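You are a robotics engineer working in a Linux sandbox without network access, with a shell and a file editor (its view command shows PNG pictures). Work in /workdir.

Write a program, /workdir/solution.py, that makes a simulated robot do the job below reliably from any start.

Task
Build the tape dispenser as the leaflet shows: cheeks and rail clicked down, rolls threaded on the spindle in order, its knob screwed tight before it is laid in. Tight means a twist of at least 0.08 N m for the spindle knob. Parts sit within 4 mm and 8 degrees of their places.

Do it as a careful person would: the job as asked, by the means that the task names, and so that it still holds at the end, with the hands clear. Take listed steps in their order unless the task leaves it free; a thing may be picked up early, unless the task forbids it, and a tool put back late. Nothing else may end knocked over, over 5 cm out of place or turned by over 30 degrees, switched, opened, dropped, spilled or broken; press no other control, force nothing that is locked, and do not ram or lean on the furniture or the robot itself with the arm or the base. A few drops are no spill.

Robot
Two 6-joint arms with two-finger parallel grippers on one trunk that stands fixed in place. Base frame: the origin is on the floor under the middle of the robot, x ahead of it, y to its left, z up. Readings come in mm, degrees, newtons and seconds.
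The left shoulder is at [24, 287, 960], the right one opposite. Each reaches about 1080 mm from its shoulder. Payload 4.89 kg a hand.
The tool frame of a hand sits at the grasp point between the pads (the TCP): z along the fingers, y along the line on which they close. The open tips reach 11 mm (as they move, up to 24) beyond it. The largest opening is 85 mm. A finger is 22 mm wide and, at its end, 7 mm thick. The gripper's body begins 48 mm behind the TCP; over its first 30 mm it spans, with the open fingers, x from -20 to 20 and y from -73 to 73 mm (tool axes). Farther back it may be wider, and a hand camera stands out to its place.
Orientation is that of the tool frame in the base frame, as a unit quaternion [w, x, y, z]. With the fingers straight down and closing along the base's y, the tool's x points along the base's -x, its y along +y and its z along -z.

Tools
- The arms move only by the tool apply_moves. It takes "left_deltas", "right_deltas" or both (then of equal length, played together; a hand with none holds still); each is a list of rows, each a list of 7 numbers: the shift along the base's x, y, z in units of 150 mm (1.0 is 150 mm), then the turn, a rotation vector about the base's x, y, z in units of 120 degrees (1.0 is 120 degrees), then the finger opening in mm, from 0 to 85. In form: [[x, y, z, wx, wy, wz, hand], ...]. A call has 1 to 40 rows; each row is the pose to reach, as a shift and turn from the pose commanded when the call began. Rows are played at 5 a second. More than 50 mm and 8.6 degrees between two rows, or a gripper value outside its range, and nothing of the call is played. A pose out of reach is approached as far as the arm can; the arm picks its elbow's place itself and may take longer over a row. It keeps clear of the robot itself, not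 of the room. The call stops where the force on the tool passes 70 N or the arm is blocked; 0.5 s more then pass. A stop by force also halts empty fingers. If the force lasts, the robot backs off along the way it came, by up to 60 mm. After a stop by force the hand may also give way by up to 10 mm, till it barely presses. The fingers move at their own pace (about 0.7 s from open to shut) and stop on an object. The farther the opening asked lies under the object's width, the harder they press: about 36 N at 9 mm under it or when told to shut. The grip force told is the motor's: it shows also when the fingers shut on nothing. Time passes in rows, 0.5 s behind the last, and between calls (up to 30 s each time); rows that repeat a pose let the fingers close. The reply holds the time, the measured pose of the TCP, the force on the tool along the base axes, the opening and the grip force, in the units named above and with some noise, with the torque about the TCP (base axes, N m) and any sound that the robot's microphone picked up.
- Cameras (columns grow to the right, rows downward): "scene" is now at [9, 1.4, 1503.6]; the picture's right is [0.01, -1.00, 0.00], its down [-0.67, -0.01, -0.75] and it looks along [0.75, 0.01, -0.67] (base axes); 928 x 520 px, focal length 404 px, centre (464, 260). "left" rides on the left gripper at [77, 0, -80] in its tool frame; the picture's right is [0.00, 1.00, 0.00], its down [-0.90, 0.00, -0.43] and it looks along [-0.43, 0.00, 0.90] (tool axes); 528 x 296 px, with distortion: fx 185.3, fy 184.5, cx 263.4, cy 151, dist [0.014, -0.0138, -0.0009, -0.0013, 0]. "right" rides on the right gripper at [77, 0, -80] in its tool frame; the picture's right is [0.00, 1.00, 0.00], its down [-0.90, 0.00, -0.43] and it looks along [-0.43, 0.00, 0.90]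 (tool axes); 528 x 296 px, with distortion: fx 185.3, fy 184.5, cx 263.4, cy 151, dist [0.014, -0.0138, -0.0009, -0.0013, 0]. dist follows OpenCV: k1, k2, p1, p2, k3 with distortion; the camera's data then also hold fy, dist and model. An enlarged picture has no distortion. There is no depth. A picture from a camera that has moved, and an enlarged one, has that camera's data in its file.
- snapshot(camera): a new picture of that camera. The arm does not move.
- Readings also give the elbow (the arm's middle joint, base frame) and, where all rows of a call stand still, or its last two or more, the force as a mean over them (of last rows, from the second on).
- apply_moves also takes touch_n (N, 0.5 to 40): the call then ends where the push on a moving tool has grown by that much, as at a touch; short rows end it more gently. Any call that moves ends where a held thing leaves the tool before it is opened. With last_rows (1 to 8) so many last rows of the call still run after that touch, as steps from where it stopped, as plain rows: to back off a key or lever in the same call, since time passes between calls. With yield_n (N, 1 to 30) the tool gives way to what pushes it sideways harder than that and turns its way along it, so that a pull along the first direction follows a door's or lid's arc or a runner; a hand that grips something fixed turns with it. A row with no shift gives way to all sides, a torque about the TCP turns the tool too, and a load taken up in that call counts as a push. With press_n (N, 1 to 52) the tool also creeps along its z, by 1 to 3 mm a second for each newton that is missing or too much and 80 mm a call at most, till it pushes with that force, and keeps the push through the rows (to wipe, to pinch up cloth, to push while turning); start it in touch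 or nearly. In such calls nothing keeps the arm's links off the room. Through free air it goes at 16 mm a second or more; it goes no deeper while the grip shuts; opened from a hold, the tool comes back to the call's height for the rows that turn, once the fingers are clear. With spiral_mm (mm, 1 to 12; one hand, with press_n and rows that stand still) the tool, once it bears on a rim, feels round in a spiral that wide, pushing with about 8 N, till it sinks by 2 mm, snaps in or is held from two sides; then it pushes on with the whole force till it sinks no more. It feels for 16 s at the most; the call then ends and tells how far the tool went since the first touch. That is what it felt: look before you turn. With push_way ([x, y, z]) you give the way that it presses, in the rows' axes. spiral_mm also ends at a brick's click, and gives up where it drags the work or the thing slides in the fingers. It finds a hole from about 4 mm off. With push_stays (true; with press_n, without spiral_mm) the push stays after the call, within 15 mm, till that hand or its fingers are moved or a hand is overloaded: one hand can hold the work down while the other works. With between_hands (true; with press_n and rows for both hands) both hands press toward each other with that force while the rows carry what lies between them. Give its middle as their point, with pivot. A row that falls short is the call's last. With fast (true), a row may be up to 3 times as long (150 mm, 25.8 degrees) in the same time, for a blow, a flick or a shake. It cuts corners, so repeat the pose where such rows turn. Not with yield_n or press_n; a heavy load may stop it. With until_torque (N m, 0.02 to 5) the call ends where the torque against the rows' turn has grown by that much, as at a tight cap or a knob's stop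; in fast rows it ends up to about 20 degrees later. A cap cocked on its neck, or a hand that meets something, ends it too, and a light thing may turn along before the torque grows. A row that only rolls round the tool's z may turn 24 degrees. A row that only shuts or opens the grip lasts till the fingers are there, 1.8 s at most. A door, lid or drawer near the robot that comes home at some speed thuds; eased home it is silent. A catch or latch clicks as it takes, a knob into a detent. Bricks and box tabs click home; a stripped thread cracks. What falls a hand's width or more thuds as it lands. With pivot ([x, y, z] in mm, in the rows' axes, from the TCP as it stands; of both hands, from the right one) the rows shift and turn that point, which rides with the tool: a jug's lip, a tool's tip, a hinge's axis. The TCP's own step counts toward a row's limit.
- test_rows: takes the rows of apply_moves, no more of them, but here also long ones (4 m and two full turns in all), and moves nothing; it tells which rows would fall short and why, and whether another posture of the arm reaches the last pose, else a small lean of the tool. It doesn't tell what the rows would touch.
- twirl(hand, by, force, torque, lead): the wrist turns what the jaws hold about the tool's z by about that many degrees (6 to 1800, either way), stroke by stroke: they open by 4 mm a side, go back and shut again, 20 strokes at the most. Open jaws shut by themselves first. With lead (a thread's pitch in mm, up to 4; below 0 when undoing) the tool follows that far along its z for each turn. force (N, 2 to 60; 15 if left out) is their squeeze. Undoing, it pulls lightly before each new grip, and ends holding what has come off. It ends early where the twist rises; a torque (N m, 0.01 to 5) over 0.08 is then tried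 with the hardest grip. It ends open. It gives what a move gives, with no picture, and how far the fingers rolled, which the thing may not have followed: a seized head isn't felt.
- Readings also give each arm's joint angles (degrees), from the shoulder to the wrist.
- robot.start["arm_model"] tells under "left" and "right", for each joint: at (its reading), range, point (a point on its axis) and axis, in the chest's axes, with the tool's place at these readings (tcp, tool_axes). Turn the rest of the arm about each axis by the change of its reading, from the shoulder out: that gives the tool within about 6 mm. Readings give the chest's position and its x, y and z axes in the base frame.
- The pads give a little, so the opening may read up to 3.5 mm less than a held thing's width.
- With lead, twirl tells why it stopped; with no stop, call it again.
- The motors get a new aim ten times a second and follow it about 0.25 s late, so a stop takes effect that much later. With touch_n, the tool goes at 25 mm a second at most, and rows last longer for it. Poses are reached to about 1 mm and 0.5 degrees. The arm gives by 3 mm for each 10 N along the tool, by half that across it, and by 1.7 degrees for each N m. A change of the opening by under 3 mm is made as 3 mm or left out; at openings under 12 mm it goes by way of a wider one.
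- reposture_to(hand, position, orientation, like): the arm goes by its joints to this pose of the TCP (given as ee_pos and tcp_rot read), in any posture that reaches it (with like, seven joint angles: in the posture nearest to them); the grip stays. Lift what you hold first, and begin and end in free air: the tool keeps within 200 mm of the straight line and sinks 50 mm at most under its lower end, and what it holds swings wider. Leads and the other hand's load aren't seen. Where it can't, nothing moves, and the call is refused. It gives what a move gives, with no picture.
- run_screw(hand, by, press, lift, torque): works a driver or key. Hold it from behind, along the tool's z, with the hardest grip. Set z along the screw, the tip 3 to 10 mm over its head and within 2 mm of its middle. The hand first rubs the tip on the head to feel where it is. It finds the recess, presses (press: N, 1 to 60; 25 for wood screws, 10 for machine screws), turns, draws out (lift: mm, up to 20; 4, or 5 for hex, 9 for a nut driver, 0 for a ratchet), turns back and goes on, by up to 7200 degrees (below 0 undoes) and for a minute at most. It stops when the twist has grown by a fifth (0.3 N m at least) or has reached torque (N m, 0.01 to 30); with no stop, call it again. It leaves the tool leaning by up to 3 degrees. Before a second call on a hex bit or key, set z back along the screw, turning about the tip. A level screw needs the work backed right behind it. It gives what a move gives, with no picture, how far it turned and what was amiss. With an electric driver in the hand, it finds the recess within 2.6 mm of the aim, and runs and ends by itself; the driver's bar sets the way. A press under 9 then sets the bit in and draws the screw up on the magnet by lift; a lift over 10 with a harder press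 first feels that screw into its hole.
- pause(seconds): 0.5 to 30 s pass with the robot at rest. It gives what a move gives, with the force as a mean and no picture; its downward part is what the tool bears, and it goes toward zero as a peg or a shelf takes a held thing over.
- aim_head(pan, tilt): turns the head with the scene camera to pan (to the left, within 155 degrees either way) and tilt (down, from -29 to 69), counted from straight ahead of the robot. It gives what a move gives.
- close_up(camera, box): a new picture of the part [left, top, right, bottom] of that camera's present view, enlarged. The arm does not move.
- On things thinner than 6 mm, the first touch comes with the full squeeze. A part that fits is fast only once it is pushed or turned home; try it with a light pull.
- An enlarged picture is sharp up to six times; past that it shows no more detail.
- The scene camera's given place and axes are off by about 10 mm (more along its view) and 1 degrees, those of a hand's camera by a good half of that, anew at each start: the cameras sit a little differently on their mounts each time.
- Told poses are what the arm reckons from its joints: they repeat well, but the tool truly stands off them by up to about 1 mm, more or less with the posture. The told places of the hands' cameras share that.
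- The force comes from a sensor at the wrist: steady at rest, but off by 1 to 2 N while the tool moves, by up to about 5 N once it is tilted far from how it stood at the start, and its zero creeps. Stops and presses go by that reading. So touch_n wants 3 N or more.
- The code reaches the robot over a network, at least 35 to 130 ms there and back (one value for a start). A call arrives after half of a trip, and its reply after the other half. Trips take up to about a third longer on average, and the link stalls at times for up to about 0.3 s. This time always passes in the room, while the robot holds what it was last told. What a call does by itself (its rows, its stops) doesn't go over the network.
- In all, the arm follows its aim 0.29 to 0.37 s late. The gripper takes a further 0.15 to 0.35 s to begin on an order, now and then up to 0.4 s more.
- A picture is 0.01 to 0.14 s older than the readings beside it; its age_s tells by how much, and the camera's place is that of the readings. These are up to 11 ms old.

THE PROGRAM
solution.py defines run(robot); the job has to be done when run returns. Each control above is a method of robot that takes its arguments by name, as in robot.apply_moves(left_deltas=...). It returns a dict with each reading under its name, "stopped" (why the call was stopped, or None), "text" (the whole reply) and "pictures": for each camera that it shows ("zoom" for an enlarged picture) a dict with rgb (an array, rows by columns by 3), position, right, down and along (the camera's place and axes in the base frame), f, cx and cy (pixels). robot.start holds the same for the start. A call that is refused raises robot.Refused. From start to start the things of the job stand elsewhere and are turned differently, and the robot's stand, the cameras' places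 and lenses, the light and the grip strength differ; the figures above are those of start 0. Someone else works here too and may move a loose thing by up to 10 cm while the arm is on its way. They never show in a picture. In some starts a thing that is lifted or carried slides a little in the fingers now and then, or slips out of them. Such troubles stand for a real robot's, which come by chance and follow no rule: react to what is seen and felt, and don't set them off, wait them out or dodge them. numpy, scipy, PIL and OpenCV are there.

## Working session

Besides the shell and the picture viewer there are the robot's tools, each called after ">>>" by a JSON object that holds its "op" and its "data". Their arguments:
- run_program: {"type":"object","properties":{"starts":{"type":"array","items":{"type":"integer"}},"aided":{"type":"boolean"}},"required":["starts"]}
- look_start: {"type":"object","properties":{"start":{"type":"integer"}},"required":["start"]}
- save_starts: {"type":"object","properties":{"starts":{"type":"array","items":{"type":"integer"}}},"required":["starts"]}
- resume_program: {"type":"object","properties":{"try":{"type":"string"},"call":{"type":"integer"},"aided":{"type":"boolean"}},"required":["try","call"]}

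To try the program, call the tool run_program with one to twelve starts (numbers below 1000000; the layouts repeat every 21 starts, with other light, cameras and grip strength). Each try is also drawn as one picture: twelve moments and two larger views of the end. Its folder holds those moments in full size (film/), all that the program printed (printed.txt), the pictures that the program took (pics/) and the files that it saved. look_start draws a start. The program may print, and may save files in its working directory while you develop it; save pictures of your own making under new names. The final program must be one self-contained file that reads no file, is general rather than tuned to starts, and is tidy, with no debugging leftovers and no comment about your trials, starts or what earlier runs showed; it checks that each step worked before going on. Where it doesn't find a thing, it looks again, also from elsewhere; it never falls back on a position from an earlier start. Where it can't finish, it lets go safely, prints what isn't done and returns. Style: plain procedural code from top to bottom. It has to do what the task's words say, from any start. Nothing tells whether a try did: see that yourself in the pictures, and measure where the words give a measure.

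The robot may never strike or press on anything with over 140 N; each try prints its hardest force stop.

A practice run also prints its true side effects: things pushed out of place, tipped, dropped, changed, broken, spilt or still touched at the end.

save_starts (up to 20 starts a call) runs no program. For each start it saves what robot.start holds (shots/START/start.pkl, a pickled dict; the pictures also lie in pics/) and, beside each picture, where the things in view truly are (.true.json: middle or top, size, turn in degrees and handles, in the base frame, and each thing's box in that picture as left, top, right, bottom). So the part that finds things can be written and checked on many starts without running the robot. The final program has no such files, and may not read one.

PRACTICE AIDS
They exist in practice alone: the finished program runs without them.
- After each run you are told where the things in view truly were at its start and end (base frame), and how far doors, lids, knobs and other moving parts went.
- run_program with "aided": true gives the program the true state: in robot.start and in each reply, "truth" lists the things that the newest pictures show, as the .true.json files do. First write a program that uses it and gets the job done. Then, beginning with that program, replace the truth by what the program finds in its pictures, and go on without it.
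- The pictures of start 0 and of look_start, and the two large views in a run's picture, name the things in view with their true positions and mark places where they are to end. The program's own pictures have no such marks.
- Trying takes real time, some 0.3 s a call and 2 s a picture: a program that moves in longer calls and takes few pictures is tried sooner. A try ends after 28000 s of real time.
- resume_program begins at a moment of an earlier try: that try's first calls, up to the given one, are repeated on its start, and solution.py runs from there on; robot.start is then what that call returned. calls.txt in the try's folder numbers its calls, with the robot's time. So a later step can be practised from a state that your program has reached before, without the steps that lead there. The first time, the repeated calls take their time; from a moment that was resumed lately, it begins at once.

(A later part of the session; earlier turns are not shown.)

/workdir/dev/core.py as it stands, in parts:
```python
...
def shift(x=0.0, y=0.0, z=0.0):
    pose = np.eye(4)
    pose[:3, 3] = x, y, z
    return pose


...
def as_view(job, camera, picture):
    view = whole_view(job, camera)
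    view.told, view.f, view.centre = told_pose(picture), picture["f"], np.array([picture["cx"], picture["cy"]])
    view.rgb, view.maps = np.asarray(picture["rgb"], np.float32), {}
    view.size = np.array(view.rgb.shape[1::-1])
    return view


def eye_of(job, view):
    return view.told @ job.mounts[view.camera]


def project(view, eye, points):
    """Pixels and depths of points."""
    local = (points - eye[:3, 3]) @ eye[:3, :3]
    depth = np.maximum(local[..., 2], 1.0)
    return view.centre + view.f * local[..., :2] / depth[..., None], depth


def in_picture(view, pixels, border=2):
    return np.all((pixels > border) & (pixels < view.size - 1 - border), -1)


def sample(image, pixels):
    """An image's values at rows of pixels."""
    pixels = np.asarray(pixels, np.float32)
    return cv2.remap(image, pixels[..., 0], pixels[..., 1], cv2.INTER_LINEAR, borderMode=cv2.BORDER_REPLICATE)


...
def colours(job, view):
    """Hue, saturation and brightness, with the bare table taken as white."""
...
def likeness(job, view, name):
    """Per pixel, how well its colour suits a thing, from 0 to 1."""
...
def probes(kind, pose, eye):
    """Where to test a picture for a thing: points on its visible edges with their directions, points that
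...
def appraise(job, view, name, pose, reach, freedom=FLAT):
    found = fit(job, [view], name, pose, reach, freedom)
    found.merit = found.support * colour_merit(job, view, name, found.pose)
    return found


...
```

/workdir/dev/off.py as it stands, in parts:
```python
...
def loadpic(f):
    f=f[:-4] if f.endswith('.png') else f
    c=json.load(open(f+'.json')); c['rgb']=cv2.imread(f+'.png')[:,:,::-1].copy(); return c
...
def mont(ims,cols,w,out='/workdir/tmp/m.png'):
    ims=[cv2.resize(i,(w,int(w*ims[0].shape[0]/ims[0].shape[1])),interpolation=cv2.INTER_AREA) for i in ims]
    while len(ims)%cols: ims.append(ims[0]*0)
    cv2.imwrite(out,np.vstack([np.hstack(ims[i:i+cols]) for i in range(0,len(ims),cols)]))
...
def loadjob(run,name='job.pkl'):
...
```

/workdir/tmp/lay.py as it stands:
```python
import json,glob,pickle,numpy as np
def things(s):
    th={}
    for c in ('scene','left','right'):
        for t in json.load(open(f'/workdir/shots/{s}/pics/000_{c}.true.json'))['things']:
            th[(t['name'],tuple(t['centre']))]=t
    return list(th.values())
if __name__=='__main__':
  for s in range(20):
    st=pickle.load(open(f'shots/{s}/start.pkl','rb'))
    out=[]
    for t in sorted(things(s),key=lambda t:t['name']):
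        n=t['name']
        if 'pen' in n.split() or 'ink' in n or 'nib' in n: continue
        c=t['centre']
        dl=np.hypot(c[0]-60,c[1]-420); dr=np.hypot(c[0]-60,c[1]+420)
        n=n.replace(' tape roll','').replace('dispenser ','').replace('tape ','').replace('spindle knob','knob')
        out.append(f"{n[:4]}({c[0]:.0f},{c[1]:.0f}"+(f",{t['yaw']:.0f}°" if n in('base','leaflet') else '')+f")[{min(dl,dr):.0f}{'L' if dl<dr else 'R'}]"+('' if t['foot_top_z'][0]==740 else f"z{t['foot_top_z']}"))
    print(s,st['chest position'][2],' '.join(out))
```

>>> {"op": "run_program", "data": {"starts": [840,836,823,825,826,837]}}

```text
start 840: the program ran to its end; ended at 1244 s after 422 calls; force stops 0; side effects: none; picture: runs/071_start840/film.png
truly, at the start (base frame, mm): dispenser base middle [968.0, 3.0, 755.0], turned -85.0 degrees; tape spindle middle [859.0, 18.0, 809.0], turned -135.0 degrees; pink tape roll middle [912.0, -177.0, 747.0], turned 11.0 degrees; orange tape roll middle [845.0, -69.0, 747.0], turned -108.0 degrees; yellow tape roll middle [940.0, -281.0, 747.0], turned 46.0 degrees; green tape roll middle [759.0, -73.0, 747.0], turned 88.0 degrees; teal tape roll middle [731.0, -244.0, 747.0], turned 18.0 degrees; purple tape roll middle [773.0, -157.0, 747.0], turned -5.0 degrees; dispenser cheek middle [823.0, 139.0, 747.0], turned 111.0 degrees; dispenser cheek middle [770.0, 38.0, 747.0], turned -143.0 degrees; tape rail middle [966.0, 326.0, 747.0], turned 169.0 degrees; spindle knob middle [730.0, 123.0, 756.0], turned -52.0 degrees; green ink cartridge middle [755.0, 350.0, 775.0], turned 180.0 degrees; red pen barrel middle [805.0, 350.0, 805.0], turned 180.0 degrees; red ink cartridge middle [755.0, 400.0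, 775.0], turned 180.0 degrees; blue pen barrel middle [805.0, 400.0, 805.0], turned 180.0 degrees
truly, at the end (base frame, mm): dispenser base middle [926.0, 2.0, 755.0], turned -95.0 degrees; tape spindle middle [937.0, 12.0, 797.0], turned -5.0 degrees; pink tape roll middle [939.0, 41.0, 796.0], turned 175.0 degrees; orange tape roll middle [938.0, 26.0, 796.0], turned -5.0 degrees; yellow tape roll middle [936.0, 9.0, 796.0], turned 175.0 degrees; green tape roll middle [935.0, -6.0, 796.0], turned -4.0 degrees; teal tape roll middle [934.0, -21.0, 796.0], turned 175.0 degrees; purple tape roll middle [932.0, -37.0, 796.0], turned 175.0 degrees; dispenser cheek middle [941.0, 60.0, 787.0], turned 85.0 degrees; dispenser cheek middle [931.0, -57.0, 787.0], turned -95.0 degrees; tape rail middle [893.0, 5.0, 773.0], turned 85.0 degrees; spindle knob middle [930.0, -61.0, 797.0], turned -5.0 degrees
Setback: the left arm was stopped: stopped in row 7 (left hand): the held thing left the tool; the commanded pose is now the measured one.
The tape dispenser is built.

start 836: the program ran to its end; ended at 1062 s after 373 calls; force stops 0; side effects: none; picture: runs/071_start836/film.png
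truly, at the start (base frame, mm): dispenser base middle [950.0, -40.0, 755.0], turned -90.0 degrees; tape spindle middle [720.0, 10.0, 809.0], turned 49.0 degrees; pink tape roll middle [742.0, -67.0, 747.0], turned -150.0 degrees; orange tape roll middle [828.0, -170.0, 747.0], turned 134.0 degrees; yellow tape roll middle [955.0, -291.0, 747.0], turned -109.0 degrees; green tape roll middle [866.0, -67.0, 747.0], turned -85.0 degrees; teal tape roll middle [841.0, -285.0, 747.0], turned 69.0 degrees; purple tape roll middle [729.0, -253.0, 747.0], turned -87.0 degrees; dispenser cheek middle [904.0, 107.0, 747.0], turned 126.0 degrees; dispenser cheek middle [925.0, 216.0, 747.0], turned 73.0 degrees; tape rail middle [763.0, 130.0, 747.0], turned 74.0 degrees; spindle knob middle [802.0, 18.0, 756.0], turned 25.0 degrees; green ink cartridge middle [755.0, 300.0, 775.0], turned 180.0 degrees; red pen barrel middle [805.0, 300.0, 805.0], turned 180.0 degrees; red ink cartridge middle [755.0, 350.0, 775.0], turned 180.0 degrees; blue pen barrel middle [805.0, 350.0, 805.0], turned 180.0 degrees
truly, at the end (base frame, mm): dispenser base middle [912.0, -38.0, 755.0], turned -91.0 degrees; tape spindle middle [922.0, -27.0, 797.0], turned 179.0 degrees; pink tape roll middle [923.0, 2.0, 796.0], turned -1.0 degrees; orange tape roll middle [923.0, -13.0, 796.0], turned -1.0 degrees; yellow tape roll middle [922.0, -31.0, 796.0], turned -2.0 degrees; green tape roll middle [922.0, -46.0, 796.0], turned 180.0 degrees; teal tape roll middle [922.0, -61.0, 796.0], turned 179.0 degrees; purple tape roll middle [921.0, -76.0, 796.0], turned -2.0 degrees; dispenser cheek middle [923.0, 20.0, 787.0], turned 89.0 degrees; dispenser cheek middle [921.0, -98.0, 787.0], turned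 89.0 degrees; tape rail middle [879.0, -38.0, 773.0], turned 89.0 degrees; spindle knob middle [921.0, -100.0, 797.0], turned 179.0 degrees
The tape dispenser is built.

start 823: the program ran to its end; ended at 1097 s after 376 calls; force stops 0; side effects: none; picture: runs/071_start823/film.png
truly, at the start (base frame, mm): dispenser base middle [863.0, 119.0, 755.0], turned -90.0 degrees; tape spindle middle [834.0, 276.0, 809.0], turned -180.0 degrees; pink tape roll middle [875.0, -154.0, 747.0], turned 85.0 degrees; orange tape roll middle [740.0, 47.0, 747.0], turned -75.0 degrees; yellow tape roll middle [907.0, -62.0, 747.0], turned -139.0 degrees; green tape roll middle [824.0, -20.0, 747.0], turned 171.0 degrees; teal tape roll middle [796.0, -117.0, 747.0], turned 54.0 degrees; purple tape roll middle [727.0, -31.0, 747.0], turned 42.0 degrees; dispenser cheek middle [920.0, 314.0, 747.0], turned -64.0 degrees; dispenser cheek middle [695.0, 134.0, 747.0], turned 157.0 degrees; tape rail middle [697.0, 210.0, 747.0], turned 164.0 degrees; spindle knob middle [837.0, 386.0, 756.0], turned 58.0 degrees; red pen barrel middle [755.0, 450.0, 805.0], turned 180.0 degrees; green ink cartridge middle [705.0, 450.0, 775.0], turned -180.0 degrees
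truly, at the end (base frame, mm): dispenser base middle [863.0, 119.0, 755.0], turned -90.0 degrees; tape spindle middle [873.0, 130.0, 797.0], turned 0.0 degrees; pink tape roll middle [873.0, 159.0, 796.0], turned 0.0 degrees; orange tape roll middle [873.0, 144.0, 796.0], turned 180.0 degrees; yellow tape roll middle [873.0, 126.0, 796.0], turned 0.0 degrees; green tape roll middle [873.0, 111.0, 796.0], turned -1.0 degrees; teal tape roll middle [873.0, 96.0, 796.0], turned -1.0 degrees; purple tape roll middle [873.0, 81.0, 796.0], turned 0.0 degrees; dispenser cheek middle [873.0, 178.0, 787.0], turned -90.0 degrees; dispenser cheek middle [873.0, 60.0, 787.0], turned 90.0 degrees; tape rail middle [830.0, 119.0, 773.0], turned -90.0 degrees; spindle knob middle [873.0, 57.0, 797.0], turned 0.0 degrees
Setback: the cheek two is not where it was.
The tape dispenser is built.

start 825: the program ran to its end; ended at 1253 s after 412 calls; force stops 0; side effects: none; picture: runs/071_start825/film.png
truly, at the start (base frame, mm): dispenser base middle [671.0, -1.0, 755.0], turned -136.0 degrees; tape spindle middle [785.0, 122.0, 809.0], turned -61.0 degrees; pink tape roll middle [374.0, 37.0, 747.0], turned -136.0 degrees; orange tape roll middle [366.0, -44.0, 747.0], turned 37.0 degrees; yellow tape roll middle [505.0, -182.0, 747.0], turned 92.0 degrees; green tape roll middle [509.0, -47.0, 747.0], turned 150.0 degrees; teal tape roll middle [470.0, 56.0, 747.0], turned -8.0 degrees; purple tape roll middle [564.0, -140.0, 747.0], turned 141.0 degrees; dispenser cheek middle [886.0, 197.0, 747.0], turned 44.0 degrees; dispenser cheek middle [523.0, 195.0, 747.0], turned 169.0 degrees; tape rail middle [575.0, 47.0, 747.0], turned 48.0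 degrees; spindle knob middle [623.0, 156.0, 756.0], turned -26.0 degrees; leaflet middle [773.0, -123.0, 873.0], turned -135.0 degrees; red pen barrel middle [781.0, 350.0, 805.0], turned 135.0 degrees; green ink cartridge middle [746.0, 385.0, 775.0], turned 135.0 degrees; blue pen barrel middle [817.0, 385.0, 805.0], turned 135.0 degrees
truly, at the end (base frame, mm): dispenser base middle [671.0, -1.0, 755.0], turned -136.0 degrees; tape spindle middle [687.0, 0.0, 797.0], turned -46.0 degrees; pink tape roll middle [707.0, 19.0, 796.0], turned -46.0 degrees; orange tape roll middle [696.0, 9.0, 796.0], turned 134.0 degrees; yellow tape roll middle [686.0, -1.0, 796.0], turned -46.0 degrees; green tape roll middle [673.0, -14.0, 796.0], turned -46.0 degrees; teal tape roll middle [662.0, -24.0, 796.0], turned 134.0 degrees; purple tape roll middle [651.0, -35.0, 796.0], turned -46.0 degrees; dispenser cheek middle [720.0, 32.0, 787.0], turned 44.0 degrees; dispenser cheek middle [635.0, -50.0, 787.0], turned 43.0 degrees; tape rail middle [648.0, 22.0, 773.0], turned -136.0 degrees; spindle knob middle [633.0, -51.0, 797.0], turned 134.0 degrees
Setback: the left arm was stopped: stopped in row 16 (left hand): the held thing left the tool; the commanded pose is now the measured one.
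The tape dispenser is built.

start 826: the program ran to its end; ended at 1053 s after 371 calls; force stops 0; side effects: none; picture: runs/071_start826/film.png
truly, at the start (base frame, mm): dispenser base middle [905.0, -117.0, 755.0], turned -93.0 degrees; tape spindle middle [781.0, -301.0, 809.0], turned 154.0 degrees; pink tape roll middle [730.0, -186.0, 747.0], turned -121.0 degrees; orange tape roll middle [780.0, -91.0, 747.0], turned 145.0 degrees; yellow tape roll middle [903.0, -283.0, 747.0], turned -4.0 degrees; green tape roll middle [854.0, -352.0, 747.0], turned 108.0 degrees; teal tape roll middle [812.0, -181.0, 747.0], turned 96.0 degrees; purple tape roll middle [802.0, 41.0, 747.0], turned -31.0 degrees; dispenser cheek middle [713.0, 23.0, 747.0], turned -73.0 degrees; dispenser cheek middle [790.0, 138.0, 747.0], turned 139.0 degrees; tape rail middle [893.0, 103.0, 747.0], turned -29.0 degrees; spindle knob middle [979.0, 189.0, 756.0], turned 100.0 degrees; red pen barrel middle [755.0, 250.0, 805.0], turned 180.0 degrees; blue pen barrel middle [755.0, 300.0, 805.0], turned 180.0 degrees; green ink cartridge middle [705.0, 250.0, 775.0], turned 180.0 degrees; red ink cartridge middle [705.0, 300.0, 775.0], turned 180.0 degrees
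truly, at the end (base frame, mm): dispenser base middle [905.0, -117.0, 755.0], turned -93.0 degrees; tape spindle middle [915.0, -106.0, 797.0], turned -4.0 degrees; pink tape roll middle [917.0, -77.0, 796.0], turned -4.0 degrees; orange tape roll middle [916.0, -92.0, 796.0], turned -4.0 degrees; yellow tape roll middle [915.0, -110.0, 796.0], turned 176.0 degrees; green tape roll middle [914.0, -125.0, 796.0], turned 5.0 degrees; teal tape roll middle [913.0, -140.0, 796.0], turned 176.0 degrees; purple tape roll middle [912.0, -155.0, 796.0], turned -10.0 degrees; dispenser cheek middle [918.0, -59.0, 787.0], turned 87.0 degrees; dispenser cheek middle [911.0, -176.0, 787.0], turned 87.0 degrees; tape rail middle [872.0, -115.0, 773.0], turned -93.0 degrees; spindle knob middle [911.0, -179.0, 797.0], turned -4.0 degrees; blue ink cartridge middle [705.0, 350.0, 775.0], turned 180.0 degrees; red ink cartridge middle [705.0, 300.0, 775.0], turned 180.0 degrees
Setback: the right arm was stopped: stopped in row 10 (right hand): the held thing left the tool; the commanded pose is now the measured one.
The tape dispenser is built.

start 837: the program ran to its end; ended at 1516 s after 504 calls; force stops 0; side effects: none; picture: runs/071_start837/film.png
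truly, at the start (base frame, mm): dispenser base middle [658.0, 77.0, 755.0], turned -134.0 degrees; tape spindle middle [608.0, 163.0, 809.0], turned -156.0 degrees; pink tape roll middle [411.0, 21.0, 747.0], turned 149.0 degrees; orange tape roll middle [574.0, -211.0, 747.0], turned 76.0 degrees; yellow tape roll middle [464.0, -72.0, 747.0], turned -123.0 degrees; green tape roll middle [541.0, -10.0, 747.0], turned -118.0 degrees; teal tape roll middle [500.0, 144.0, 747.0], turned -130.0 degrees; purple tape roll middle [478.0, 58.0, 747.0], turned -77.0 degrees; dispenser cheek middle [644.0, 310.0, 747.0], turned 153.0 degrees; dispenser cheek middle [530.0, 244.0, 747.0], turned -119.0 degrees; tape rail middle [830.0, 319.0, 747.0], turned -126.0 degrees; spindle knob middle [778.0, 181.0, 756.0], turned -92.0 degrees; red pen barrel middle [781.0, 421.0, 805.0], turned 135.0 degrees; leaflet middle [789.0, -29.0, 873.0], turned -136.0 degrees; blue pen barrel middle [817.0, 456.0, 805.0], turned 135.0 degrees; green ink cartridge middle [746.0, 456.0, 775.0], turned 135.0 degrees
truly, at the end (base frame, mm): dispenser base middle [659.0, 77.0, 755.0], turned -134.0 degrees; tape spindle middle [674.0, 78.0, 797.0], turned 136.0 degrees; pink tape roll middle [694.0, 99.0, 796.0], turned 136.0 degrees; orange tape roll middle [684.0, 88.0, 796.0], turned 136.0 degrees; yellow tape roll middle [672.0, 76.0, 796.0], turned -45.0 degrees; green tape roll middle [661.0, 64.0, 796.0], turned -45.0 degrees; teal tape roll middle [650.0, 54.0, 796.0], turned -45.0 degrees; purple tape roll middle [639.0, 43.0, 796.0], turned -45.0 degrees; dispenser cheek middle [707.0, 112.0, 787.0], turned 46.0 degrees; dispenser cheek middle [625.0, 28.0, 787.0], turned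 -134.0 degrees; tape rail middle [635.0, 100.0, 773.0], turned -134.0 degrees; spindle knob middle [623.0, 26.0, 797.0], turned -44.0 degrees
Setback: the cheek one is not where it was.
Setback: the cheek two is not where it was.
Setback: there is no way to handle the roll orange.
Setback: there is no way to handle the roll orange.
Setback: the roll orange is not where it was.
The tape dispenser is built.
```

```bash
cd /workdir; grep -v " again \| candidate \| in hand \| touch \| press" runs/071_start837/trace.txt | sed -n '/pink on/,/orange on/p' | cut -c1-170; grep "Setback" runs/071_start837/trace.txt | cut -c1-200
```

```text
285 ===== thread roll pink on robot time 832.8 cpu 289
292 look roll orange [-1.1  0.3] [0.67 0.8 ]
292 Setback there is no way to handle the roll orange < thread_roll arrange move_aside arrange
299 look roll orange [ 3.3 -0.2] [0.8  0.84]
299 Setback there is no way to handle the roll orange < thread_roll arrange move_aside arrange
317 found roll orange [696. 147. 788.] 0.17
318 gone roll orange
324 found roll orange [ 500. -174.  764.] 0.17
325 move aside roll orange right 45 [547. -82. 740.] [0. 0. 1.]
328 Setback the roll orange is not where it was < thread_roll arrange move_aside take reach_for look_again find_in
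340 found roll orange [ 575. -212.  740.] 0.17
341 roll orange right 52 0.81
343 look roll orange [-1.7 -0.5] [0.75 0.8 ]
345 look roll orange [-1.2 -0.2] [0.79 0.8 ]
351 look spindle [-2.7 -0.1] [0.82 0.82]
355 aside [-0.7  1.   0. ] [-0.2  0.8 -0.4] -0.86
361 ===== thread roll orange on robot time 1060.5 cpu 368
73 Setback the cheek one is not where it was < mount set_on_pegs take reach_for look_again find_in
144 Setback the cheek two is not where it was < mount set_on_pegs arrange move_aside take reach_for look_again find_in
292 Setback there is no way to handle the roll orange < thread_roll arrange move_aside arrange
299 Setback there is no way to handle the roll orange < thread_roll arrange move_aside arrange
328 Setback the roll orange is not where it was < thread_roll arrange move_aside take reach_for look_again find_in
```

View /workdir/runs/071_start837/film.png

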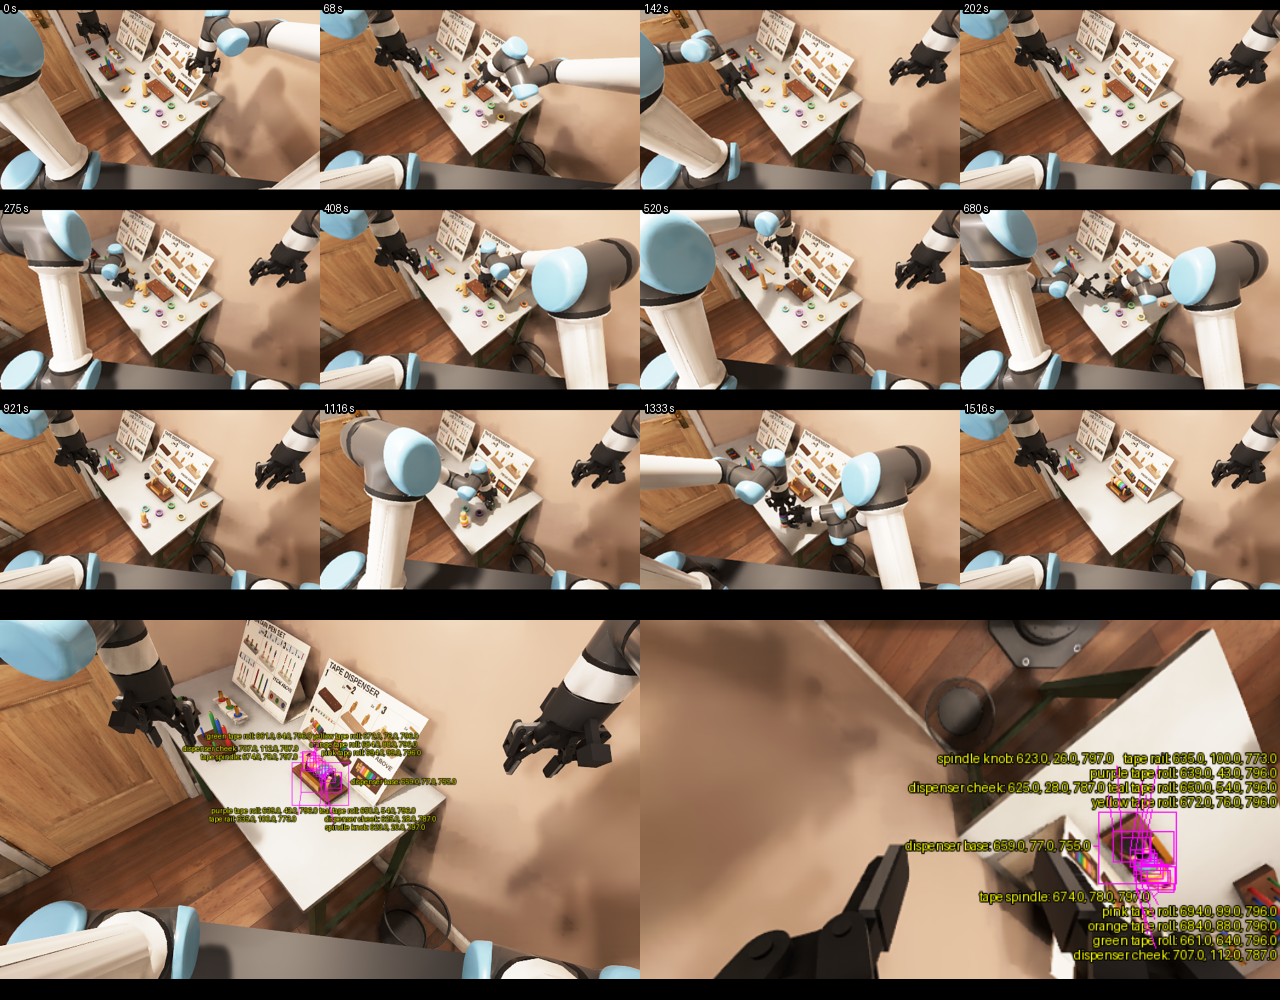

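```bash
cd /workdir && grep -n "orange" runs/071_start837/trace.txt | grep -v "again roll orange \(left\|right\)" | cut -c1-130 | awk -F: '{print $2}' | uniq | head -120 | cut -c1-110 | grep -v "again roll orange scene" | head -75; grep "again roll orange scene" runs/071_start837/trace.txt | head -20 | tr '\n' ';'
```

```text
6 roll orange 0.42/0.16
53 candidate roll orange 1.15 0.79 0.13 [744.  18. 762.] [0. 1. 0.]
53 candidate roll orange 1.0 0.53 0.19 [631. -14. 763.] [0.98 0.18 0.01]
53 candidate roll orange 1.0 0.34 0.12 [629. -15. 769.] [-0.95 -0.32 -0.  ]
53 candidate roll orange 1.0 0.38 0.02 [571.   9. 770.] [0.63 0.64 0.44]
53 candidate roll orange 1.0 0.43 0.07 [579.  12. 789.] [ 0.78 -0.45  0.44]
53 candidate roll orange 1.0 0.37 0.09 [582.  28. 762.] [-0.04 -0.9   0.44]
53 candidate roll orange 1.0 0.31 0.16 [590.  40. 752.] [-0.3   0.69  0.66]
54 found roll orange [625.  -8. 763.] 0.16
58 gone roll orange
63 candidate roll orange 1.15 0.79 0.14 [749.  22. 762.] [0. 1. 0.]
63 candidate roll orange 1.0 0.56 0.19 [631. -13. 761.] [0.98 0.18 0.01]
63 candidate roll orange 1.0 0.61 0.26 [636.  -8. 746.] [0.16 0.99 0.01]
63 candidate roll orange 1.0 0.57 0.2 [632. -12. 758.] [-0.95 -0.31  0.01]
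63 candidate roll orange 1.0 0.42 0.07 [579.  13. 789.] [-0.62 -0.65  0.44]
63 candidate roll orange 1.0 0.42 0.07 [579.  12. 789.] [ 0.78 -0.45  0.44]
63 candidate roll orange 1.0 0.32 0.11 [590.  43. 747.] [-0.51  0.63  0.58]
64 found roll orange [626.  -7. 761.] 0.17
292 look roll orange [-1.1  0.3] [0.67 0.8 ]
292 Setback there is no way to handle the roll orange < thread_roll arrange move_aside arrange
299 look roll orange [ 3.3 -0.2] [0.8  0.84]
299 Setback there is no way to handle the roll orange < thread_roll arrange move_aside arrange
307 candidate roll orange 1.15 0.28 0.11 [ 601. -115.  748.] [0. 0. 1.]
307 candidate roll orange 1.15 0.24 0.06 [695.  38. 762.] [0. 1. 0.]
307 candidate roll orange 1.0 0.38 0.05 [603. -70. 779.] [ 0.71 -0.53  0.47]
307 candidate roll orange 1.0 0.52 0.05 [604.  22. 739.] [-0.21  0.36  0.91]
307 candidate roll orange 1.0 0.45 0.14 [615.  13. 756.] [-0.18  0.31  0.93]
307 candidate roll orange 1.0 0.48 0.08 [612. -10. 747.] [-0.23  0.38  0.9 ]
307 candidate roll orange 1.0 0.33 0.08 [544. -28. 778.] [-0.07 -0.62  0.78]
307 candidate roll orange 1.0 0.52 0.07 [603.   2. 745.] [-0.37 -0.23  0.9 ]
312 candidate roll orange 1.0 0.56 0.34 [587.  62. 760.] [0.95 0.16 0.27]
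312 candidate roll orange 1.0 0.53 0.3 [580.  53. 759.] [ 0.63  0.73 -0.27]
312 candidate roll orange 1.0 0.53 0.1 [588.  17. 750.] [-0.34  0.83  0.44]
312 candidate roll orange 1.0 0.53 0.09 [599.   6. 750.] [-0.62 -0.65  0.44]
312 candidate roll orange 1.0 0.45 0.09 [574.  23. 760.] [ 0.22 -0.87  0.44]
312 candidate roll orange 1.0 0.51 0.08 [578.  26. 750.] [-0.62 -0.65  0.44]
316 candidate roll orange 1.15 0.01 0.0 [606.  88. 762.] [0. 1. 0.]
316 candidate roll orange 1.0 0.46 0.23 [703. 155. 761.] [ 0.65 -0.75  0.13]
316 candidate roll orange 1.0 0.58 0.34 [682. 154. 763.] [ 0.64  0.76 -0.04]
316 candidate roll orange 1.0 0.46 0.21 [702. 154. 771.] [-0.81  0.58  0.13]
316 candidate roll orange 1.0 0.44 0.19 [701. 152. 789.] [ 0.28 -0.95  0.13]
316 candidate roll orange 1.0 0.58 0.34 [682. 154. 763.] [-0.85  0.52 -0.04]
316 candidate roll orange 1.0 0.6 0.23 [709.  72. 753.] [0.97 0.16 0.2 ]
317 found roll orange [696. 147. 788.] 0.17
318 gone roll orange
323 candidate roll orange 1.15 0.57 0.19 [652. -65. 762.] [0. 1. 0.]
323 candidate roll orange 1.15 0.57 0.19 [631. -86. 762.] [0. 1. 0.]
323 candidate roll orange 1.0 0.38 0.0 [ 411. -133.  780.] [-0.86  0.48  0.2 ]
323 candidate roll orange 1.0 0.5 0.21 [ 500. -181.  775.] [-0.19  0.95  0.25]
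323 candidate roll orange 1.0 0.47 0.23 [ 495. -179.  766.] [-0.92  0.32  0.25]
323 candidate roll orange 1.0 0.57 0.24 [ 506. -185.  780.] [-0.87 -0.42  0.25]
323 candidate roll orange 1.0 0.41 0.0 [ 408. -134.  772.] [ 0.8  -0.57  0.2 ]
323 candidate roll orange 1.0 0.42 0.0 [ 410. -134.  778.] [-0.83  0.52  0.2 ]
324 found roll orange [ 500. -174.  764.] 0.17
325 move aside roll orange right 45 [547. -82. 740.] [0. 0. 1.]
328 Setback the roll orange is not where it was < thread_roll arrange move_aside take reach_for look_again fin
339 candidate roll orange 1.15 0.49 0.39 [ 575. -212.  748.] [0. 0. 1.]
339 candidate roll orange 1.15 0.18 0.07 [ 580. -254.  748.] [0. 0. 1.]
339 candidate roll orange 1.0 0.37 0.0 [ 474. -217.  764.] [0.72 0.69 0.09]
339 candidate roll orange 1.0 0.38 0.0 [ 487. -231.  765.] [0.72 0.69 0.08]
339 candidate roll orange 1.0 0.4 0.0 [ 442. -188.  773.] [ 0.28 -0.96  0.08]
339 candidate roll orange 1.0 0.42 0.0 [ 435. -180.  774.] [0.71 0.69 0.08]
339 candidate roll orange 1.0 0.32 0.0 [ 575. -299.  756.] [0.7  0.7  0.13]
339 candidate roll orange 1.0 0.39 0.0 [ 559. -282.  751.] [-0.8   0.58  0.14]
340 found roll orange [ 575. -212.  740.] 0.17
341 roll orange right 52 0.81
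343 look roll orange [-1.7 -0.5] [0.75 0.8 ]
345 look roll orange [-1.2 -0.2] [0.79 0.8 ]
350 in hand roll orange right 0.53 43.9 [-0.5  0.2 -1.5  0.1]
355 in hand roll orange left 0.55 43.9 [ 0.8 -0.4  1.7 -0.1]
361 ===== thread roll orange on robot time 1060.5 cpu 368
58 again roll orange scene 0.34 0.09;85 again roll orange scene 0.36 0.1;127 again roll orange scene 0.37 0.11;157 again roll orange scene 0.36 0.1;198 again roll orange scene 0.39 0.12;239 again roll orange scene 0.39 0.12;242 again roll orange scene 0.4 0.12;289 again roll orange scene 0.38 0.11;296 again roll orange scene 0.39 0.12;318 again roll orange scene 0.17 0.01;341 again roll orange scene 0.44 0.17;
```

```bash
cd /workdir && cat src/55_search.py
```

```text
# ---------------------------------------------------------------- searching a picture for a thing

# hue, its spread and the least saturation
WOOD = (36, 11, 0.22)
ANY_COLOUR = (0, 180, 0.15)
TINTS = {"base": (17, 8, 0.3), "roll pink": (340, 22, 0.1), "roll orange": (26, 9, 0.25), "roll yellow": (49, 9, 0.2),
         "roll green": (112, 24, 0.15), "roll teal": (174, 20, 0.15), "roll purple": (282, 22, 0.15)}


def blocked_by_robot(job, view):
    if "robot" not in view.maps:
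        mask = np.zeros(view.rgb.shape[:2], np.uint8)
        pixels, depths = project(view, eye_of(job, view), view.balls[:, :3])
        for pixel, depth, radius in zip(pixels, depths, view.balls[:, 3]):
            if depth > radius + 25:
                cv2.circle(mask, np.round(pixel).astype(int).tolist(), int(radius * view.f / depth + 1), 1, -1)
        view.maps["robot"] = mask > 0
    return view.maps["robot"]


def edge_field(job, view, blur):
    """Per pixel, how surely an edge runs close by, as a vector at twice the angle of the edge's normal."""
    key = ("edges", round(blur))
    if key not in view.maps:
        blur = max(key[1], 1)
        fine = max(0.7, blur / 3)
        dy, dx = np.gradient(smoothed(view, fine), axis=(0, 1))
        tensor = np.dstack([(dx * dx - dy * dy).sum(2), (2 * dx * dy).sum(2), (dx * dx + dy * dy).sum(2)])
        tensor[blocked_by_robot(job, view)] = 0
        tensor = cv2.GaussianBlur(tensor, (0, 0), blur)
        view.maps[key] = tensor[..., :2] / (tensor[..., 2:] + 0.006 / (fine * blur))
    return view.maps[key]


def on_table(job, view, height=0.0):
    """Per pixel, where its ray meets the level of the table, in the table's frame."""
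    eye = inverse(job.things["table"]) @ eye_of(job, view)
    rows, columns = np.indices(view.rgb.shape[:2], np.float32)
    rays = np.dstack([(columns - view.centre[0]) / view.f, (rows - view.centre[1]) / view.f, np.ones_like(rows)])
    rays = rays @ eye[:3, :3].T
    return eye[:3, 3] + rays * ((height - eye[2, 3]) / np.minimum(rays[..., 2:], -1e-3))


def inset_of(points):
    """For points in the table's frame: how far they are within its edges."""
    return (bounds_of("table")[1, :2] - np.abs(points[..., :2])).min(-1)


def colours(job, view):
    """Hue, saturation and brightness, with the bare table taken as white."""
    if "colours" not in view.maps:
        rgb = cv2.GaussianBlur(view.rgb, (0, 0), 1.0) + 4
        white = np.full(3, np.percentile(rgb, 90))
        if "table" in job.things:
            top = rgb[(inset_of(on_table(job, view)) > 20) & ~blocked_by_robot(job, view)][::7]
            if len(top) > 500:
                greyness = top.min(1) / top.max(1)
                white = np.median(top[greyness >= np.percentile(greyness, 60)], 0)
        view.maps["colours"] = cv2.split(cv2.cvtColor((rgb / white).astype(np.float32), cv2.COLOR_RGB2HSV))
    return view.maps["colours"]


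def ramp(values, none, full):
    return np.clip((values - none) / (full - none), 0, 1)


def hue_gap(hue, other):
    return np.abs((hue - other + 180) % 360 - 180)


def likeness(job, view, name):
    """Per pixel, how well its colour suits a thing, from 0 to 1."""
    if name not in view.maps:
        hue, saturation, brightness = colours(job, view)
        if kind_of(name) in ("desk", "table", "leaflet"):
            like = ramp(saturation, 0.4, 0.1) * ramp(brightness, 0.1, 0.25)
        elif name == "knob":
            like = ramp(brightness, 0.65, 0.3) * ramp(saturation, 0.5, 0.35)
        else:
            middle, spread, least = TINTS.get(name, WOOD)
            like = ramp(hue_gap(hue, middle), 2 * spread, spread) * ramp(saturation, least / 2.5, least)
        view.maps[name] = np.where(blocked_by_robot(job, view), 0.3, like).astype(np.float32)
    return view.maps[name]


def probes(kind, pose, eye):
    """Where to test a picture for a thing: points on its visible edges with their directions, points that
    show its colour, and points just beside its outline."""
    size = size_of(kind)
    local, ways = edges_of(kind, pose, eye, max(6.0, size / 22))
    edges, ways = place(pose, local), ways @ pose[:3, :3].T
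    seen = ~hidden_by(kind, pose, eye, edges)
    edges, ways = edges[seen], ways[seen]
    points, coloured = skin(kind, max(7.0, size // 12))
    inner = place(pose, np.random.default_rng(0).permutation(points[coloured])[:120])
    aside = max(5.0, size / 25) * unit(np.cross(ways, edges - eye[:3, 3]))
    outer = np.vstack([edges + aside, edges - aside])
    outer = outer[~hidden_by(kind, pose, eye, outer + size * unit(outer - eye[:3, 3]))]
    return edges, ways, inner[~hidden_by(kind, pose, eye, inner)], outer


def sample_moved(image, view, eye, points, moves):
    """An image's values at some points, with a row for each move of them all; zero beyond the picture."""
    lens = eye[:3, :3] @ np.array([[view.f, 0, 0], [0, view.f, 0], [*view.centre, 1]])
    x, y, z = np.float32(moves @ lens).T[:, :, None] + np.float32((points - eye[:3, 3]) @ lens).T[:, None]
    z = np.maximum(z, 1)
    return cv2.remap(image, x / z, y / z, cv2.INTER_LINEAR)


def rate_poses(job, view, name, rests, spots, grain):
    """Rates each resting pose at each spot by the edges and colours that the picture shows there."""
    kind, eye = kind_of(name), eye_of(job, view)
    distance = np.median(project(view, eye, spots)[1])
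    field, like = edge_field(job, view, 0.6 * grain * view.f / distance), likeness(job, view, name)
    ratings = np.zeros((len(spots), len(rests)))
    span = max(150, distance / 3, size_of(kind))
    groups = np.unique((spots - spots.min(0)) // span, axis=0, return_inverse=True)[1].ravel()
    for group in range(groups.max() + 1):
        centre = spots[groups == group].mean(0)
        moves = spots[groups == group] - centre
        for index, rest in enumerate(rests):
            edges, ways, inner, outer = probes(kind, shift(*centre) @ rest, eye)
            if min(len(edges), len(inner), len(outer)) == 0:
                continue
            dx, dy = unit(project(view, eye, edges + ways)[0] - project(view, eye, edges)[0]).T
            wanted = np.column_stack([dy * dy - dx * dx, -2 * dx * dy]).ravel() / len(edges)
            agreement = np.einsum("ij,j", sample_moved(field, view, eye, edges, moves).reshape(len(moves), -1),
                                  np.float32(wanted))
            inner, outer = [sample_moved(like, view, eye, points, moves).mean(1) for points in (inner, outer)]
            ratings[groups == group, index] = agreement + 0.7 * (inner - outer)
    return ratings


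def colour_merit(job, view, name, pose):
    """How much more a thing's place shows its colour than the picture around it does; middling if it is hidden.
    Glare on the thing counts little. The spindle is known by the rolls and the knob that are on it."""
    eye, tallies = eye_of(job, view), np.array([[0.7, 2.0], [0.0, 2.0]])
    pieces = {part: pose @ job.seats[part][1]
              for part in ROLLS + ["knob"] if name == "spindle" and part not in job.loose}
    for piece, at in (pieces or {name: pose}).items():
        for row, (points, glare) in enumerate(zip(probes(kind_of(piece), at, eye)[2:], (0.8, 0.0))):
            pixels = project(view, eye, points[in_sight(job, view, name, pose, points)])[0][None]
            if pixels.size:
                weights = 1 - glare * ramp(sample(view.rgb, pixels).min(2), 205, 230)
                tallies[row] += np.sum(weights * sample(likeness(job, view, piece), pixels)), weights.sum()
    inner, outer = tallies[:, 0] / tallies[:, 1]
    return max(inner - 0.7 * outer, 0.0)


def appraise(job, view, name, pose, reach, freedom=FLAT):
    found = fit(job, [view], name, pose, reach, freedom)
    found.merit = found.support * colour_merit(job, view, name, found.pose)
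    return found


def search(job, view, name, rests, spots, grain, count, freedom=FLAT):
    """Fits a thing at the few best rated places; the best fit comes first."""
    finds = []
    ratings = rate_poses(job, view, name, rests, spots, grain) if len(spots) else np.zeros((1, 1))
    while len(finds) < count and ratings.max() > 0.25:
        spot, rest = np.unravel_index(ratings.argmax(), ratings.shape)
        finds.append(appraise(job, view, name, shift(*spots[spot]) @ rests[rest], 1.5 * grain, freedom))
        alike = apart(np.array(rests), rests[rest])[1] < 25
        ratings[np.ix_(np.linalg.norm(spots - spots[spot], axis=1) < 5 * grain, alike)] = 0
    return sorted(finds, key=lambda found: -found.merit)


def grid(xs, ys, step, height=0.0):
    xs, ys = np.meshgrid(np.arange(xs[0], xs[1] + 1, step), np.arange(ys[0], ys[1] + 1, step))
    return np.column_stack([xs.ravel(), ys.ravel(), np.full(xs.size, height)])


def settled(kind, way):
    """A thing turned a given way, resting on a level surface with its middle over the origin."""
    return shift(*-place(way, middle_of(kind))[:2], -lowest_of(kind, way)) @ way


def resting_poses(kind, toppled):
    """The poses in which a thing can rest: as it is handed out, or all others."""
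    step = int(np.clip(800 / size_of(kind), 5, 15))
    return [turn(Z, yaw) @ settled(kind, way) for way, span in (RESTS[kind][1:] if toppled else RESTS[kind][:1])
            for yaw in range(0, span, step)]


def askew_poses(kind):
    """Poses all round, for a thing that has come to rest on or against another one."""
    turns = Rotation.random(300 if SHAPES[kind][0].round else 1500, 0).as_rotvec(degrees=True)
    return [settled(kind, way) for way in map(turn, turns) if kind != "roll" or way[2, 2] > 0]


def covered(job, view, margin, but=()):
    """The pixels that known things cover, each grown by a margin; some solids may be left out."""
    eye, mask = eye_of(job, view), np.zeros(view.rgb.shape[:2], np.uint8)
    for name, pose in job.things.items():
        for solid in SHAPES[kind_of(name)] if name not in ("table", "wall") else []:
            corners = place(pose @ solid.frame, list(product(*zip(solid.low - margin, solid.high + margin))))
            pixels, depths = project(view, eye, corners)
            if depths.min() > 20 and not any(solid is other for other in but):
                cv2.fillConvexPoly(mask, cv2.convexHull(np.round(pixels).astype(np.int32)), 1)
    return mask > 0


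def colour_at(job, view, like, spots, rise):
    """How much of a colour shows round each spot, at some height; none for spots off the picture or the table."""
    pixels, depths = project(view, eye_of(job, view), spots + rise * Z)
    window = int(44 * view.f / np.median(depths)) | 1
    valid = in_picture(view, pixels) & (inset_of(place(inverse(job.things["table"]), spots)) > -35)
    return sample(cv2.blur(like, (window, window)), pixels[:, None])[:, 0] * valid


def likely_spots(job, view, name, spots, rise):
    """The spots that are not taken by another thing, and where a thing's colour shows."""
    spots = spots[colour_at(job, view, likeness(job, view, name), spots, rise) > 0.1]
    for other, pose in job.things.items():
        if other not in (name, "table", "wall"):
            spots = spots[distance_to(kind_of(other), pose, spots + 8 * Z) > 5]
    return spots


def stray_spots(job, view, name, spots):
    """The spots with the most of a thing's colour that no known thing accounts for."""
    like = likeness(job, view, name) * ~covered(job, view, 0, SHAPES["base"][:2]) * ~blocked_by_robot(job, view)
    amount = colour_at(job, view, like, spots, 15)
    return spots[np.argsort(-amount)[:min(np.sum(amount > 0.08), 250)]]
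```

```bash
cd /workdir && cat dev/off.py | head -60; ls runs/071_start837/pics | head -30 | tr '\n' ' '; grep -n "" runs/071_start837/trace.txt | sed -n 1,13p | cut -c1-60 | tr '\n' ';'; ls runs/071_start837/*.pkl | grep -v "/v0" | xargs -n1 basename | tr '\n' ' '
```

```text
import sys,json,glob,pickle,time
sys.path.insert(0,'/workdir/dev'); sys.path.insert(0,'/workdir/tmp')
from core import *
def blank():
    return SimpleNamespace(tool={h:arm_at(h,PARKED)[0][0] for h in HANDS},opening={h:85. for h in HANDS},asked={h:85. for h in HANDS},
        load={h:None for h in HANDS},things={},clutter=None,loose=list(PARTS),seats={},setbacks=0,headroom=0.,girth=0.,cramped=False,mounts={c:np.eye(4) for c in ('scene','left','right')})
def loadpic(f):
    f=f[:-4] if f.endswith('.png') else f
    c=json.load(open(f+'.json')); c['rgb']=cv2.imread(f+'.png')[:,:,::-1].copy(); return c
def draw(job,view,name,pose,im=None,col=(0,255,0),spacing=None,k=1):
    if im is None: im=cv2.resize(view.rgb.astype(np.uint8)[:,:,::-1].copy(),None,fx=k,fy=k,interpolation=cv2.INTER_CUBIC)
    kind=kind_of(name); eye=eye_of(job,view)
    l,_=edges_of(kind,pose,eye,spacing or max(1.5,np.ptp(bounds_of(kind),axis=0).max()/100)); P=place(pose,l); P=P[in_sight(job,view,name,pose,P)]
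    for u in project(view,eye,P)[0]:
        u=(u+.5)*k-.5
        cv2.circle(im,(int(round(u[0]*8)),int(round(u[1]*8))),6,col,-1,cv2.LINE_AA,3)
    return im
def mont(ims,cols,w,out='/workdir/tmp/m.png'):
    ims=[cv2.resize(i,(w,int(w*ims[0].shape[0]/ims[0].shape[1])),interpolation=cv2.INTER_AREA) for i in ims]
    while len(ims)%cols: ims.append(ims[0]*0)
    cv2.imwrite(out,np.vstack([np.hstack(ims[i:i+cols]) for i in range(0,len(ims),cols)]))
def label(im,t):
    cv2.putText(im,str(t),(4,24),0,0.8,(255,255,0),2); return im
def yaw_of(T): return np.degrees(np.arctan2(T[1,0],T[0,0]))
import lay
def true_things(s,th=None):
    th=th or pickle.load(open(f'/workdir/survey/{s}/truth.pkl','rb')); out={}; n=0
    for t in th:
        nm=t['name']; c=t['centre']; z=t['foot_top_z'][0]
        if nm=='dispenser base': out['base']=shift(c[0],c[1],z)@turn(Z,t['yaw'])
        elif nm=='tape spindle': out['spindle']=shift(c[0],c[1],z)
        elif nm=='spindle knob': out['knob']=shift(c[0],c[1],z)
        elif nm.endswith('tape roll'): out['roll '+nm.split()[0]]=shift(c[0],c[1],z)
        elif nm=='tape rail': out['rail']=shift(*c)@turn(Z,t['yaw'])@turn(X,90)@shift(0,0,-12)
        elif nm=='dispenser cheek': n+=1; out[f'cheek {n}']=shift(*c)@turn(Z,t['yaw']+90)@turn(X,90)@shift(0,0,-26)
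    return out
def true_table(s):
    red=[x for x in lay.things(s) if x['name']=='red pen barrel'][0]['centre']
    return shift(red[0],red[1],740)@turn(Z,-45 if s in(3,6,13,18,19) else 0)@shift(170,-40,0)
def mid(name,T): return place(T,middle_of(kind_of(name)))
def loadjob(run,name='job.pkl'):
    j=pickle.load(open(f'/workdir/runs/{run}/{name}','rb'))
    def fix(o,seen):
        if id(o) in seen: return
        seen.add(id(o))
        if isinstance(o,SimpleNamespace):
            if hasattr(o,'maps'): o.rgb=o.rgb.astype(np.float32); o.size=np.array(o.rgb.shape[1::-1]); vars(o).setdefault('loads',{})
            for v in vars(o).values(): fix(v,seen)
        elif isinstance(o,(list,tuple)):
            for v in o: fix(v,seen)
        elif isinstance(o,dict):
            for v in o.values(): fix(v,seen)
    vars(j).setdefault('loose',list(PARTS)); vars(j).setdefault('headroom',0.); vars(j).setdefault('girth',0.); vars(j).setdefault('knob_turns',0.); SHAPES.update(getattr(j,'shapes',{})); TINTS.update(getattr(j,'tints',{})); skin.cache_clear(); bounds_of.cache_clear()
    fix(j,set()); return j
def drawall(job,v,k=1):
    im=None
    for n,T in job.things.items():
        if n!='wall': im=draw(job,v,n,T,im,k=k,col=(0,0,255) if kind_of(n) in('table','leaflet') else (255,0,0))
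    return im
000_left.json 000_left.png 000_right.json 000_right.png 000_scene.json 000_scene.png 004_scene.json 004_scene.png 005_zoom.json 005_zoom.png 006_zoom.json 006_zoom.png 007_zoom.json 007_zoom.png 010_zoom.json 010_zoom.png 013_zoom.json 013_zoom.png 015_zoom.json 015_zoom.png 018_zoom.json 018_zoom.png 022_zoom.json 022_zoom.png 025_zoom.json 025_zoom.png 027_zoom.json 027_zoom.png 030_zoom.json 030_zoom.png 1:6 base 0.58/0.44;2:6 spindle 0.50/0.35;3:6 cheek one 0.58/0.41;4:6 cheek two 0.43/0.21;5:6 rail 0.55/0.45;6:6 knob 0.51/0.41;7:6 roll pink 0.37/0.12;8:6 roll orange 0.42/0.16;9:6 roll yellow 0.34/0.23;10:6 roll green 0.46/0.34;11:6 roll teal 0.40/0.26;12:6 roll purple 0.45/0.31;13:24 again base left 0.32 0.23;c123.pkl c194.pkl c235.pkl c239.pkl c285.pkl c361.pkl c380.pkl c400.pkl c419.pkl c438.pkl c474.pkl c503.pkl c55.pkl end.pkl s144.pkl s292.pkl s299.pkl s328.pkl s73.pkl 
```

```bash
cd /workdir && cat > tmp/t3.py <<'EOF'
import sys; sys.path.insert(0,'/workdir/dev')
from off import *
import inspect
print(inspect.getsource(as_view))
job=loadjob('071_start837','c55.pkl')
ims=[]
for f in ('005','006'):
    p=loadpic(f'/workdir/runs/071_start837/pics/{f}_zoom')
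    v=as_view(job,'scene',p)
    like=likeness(job,v,'roll orange')
    ims+= [v.rgb.astype(np.uint8)[:,:,::-1].copy(), cv2.cvtColor((like*255).astype(np.uint8),cv2.COLOR_GRAY2BGR)]
    for n,P in (('roll orange',(574,-211)),('roll pink',(411,21)),('roll yellow',(464,-72))):
        pose=shift(*P,740); u=project(v,eye_of(job,v),pose[:3,3])[0]
        if in_picture(v,u,20):
            f_=appraise(job,v,n,pose,4); inner,outer=probes('roll',f_.pose,eye_of(job,v))[2:]
            px=project(v,eye_of(job,v),inner)[0][None]; po=project(v,eye_of(job,v),outer)[0][None]
            h,s,b=[sample(c,px)[0] for c in colours(job,v)]
            print(f,n,round(f_.support,2),round(f_.merit,2),'hue',np.round(np.percentile(h,[10,30,50,70,90])),'sat',np.round(np.percentile(s,[10,30,50,70,90]),2),'like',sample(likeness(job,v,n),px).mean().round(2),sample(likeness(job,v,n),po).mean().round(2))
mont(ims,2,640)
EOF
python tmp/t3.py
```

```text
def as_view(job, camera, picture):
    view = whole_view(job, camera)
    view.told, view.f, view.centre = told_pose(picture), picture["f"], np.array([picture["cx"], picture["cy"]])
    view.rgb, view.maps = np.asarray(picture["rgb"], np.float32), {}
    view.size = np.array(view.rgb.shape[1::-1])
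    return view

005 roll orange 0.43 0.16 hue [21. 27. 39. 41. 44.] sat [0.23 0.34 0.42 0.5  0.67] like 0.6 0.35
005 roll pink 0.34 0.17 hue [ 10.  18.  44.  96. 301.] sat [0.   0.01 0.03 0.16 0.31] like 0.29 0.01
005 roll yellow 0.34 0.23 hue [38. 45. 54. 59. 60.] sat [0.11 0.17 0.22 0.33 0.48] like 0.68 0.09
006 roll orange 0.53 0.27 hue [18. 22. 33. 38. 41.] sat [0.26 0.36 0.48 0.58 0.7 ] like 0.76 0.35
```

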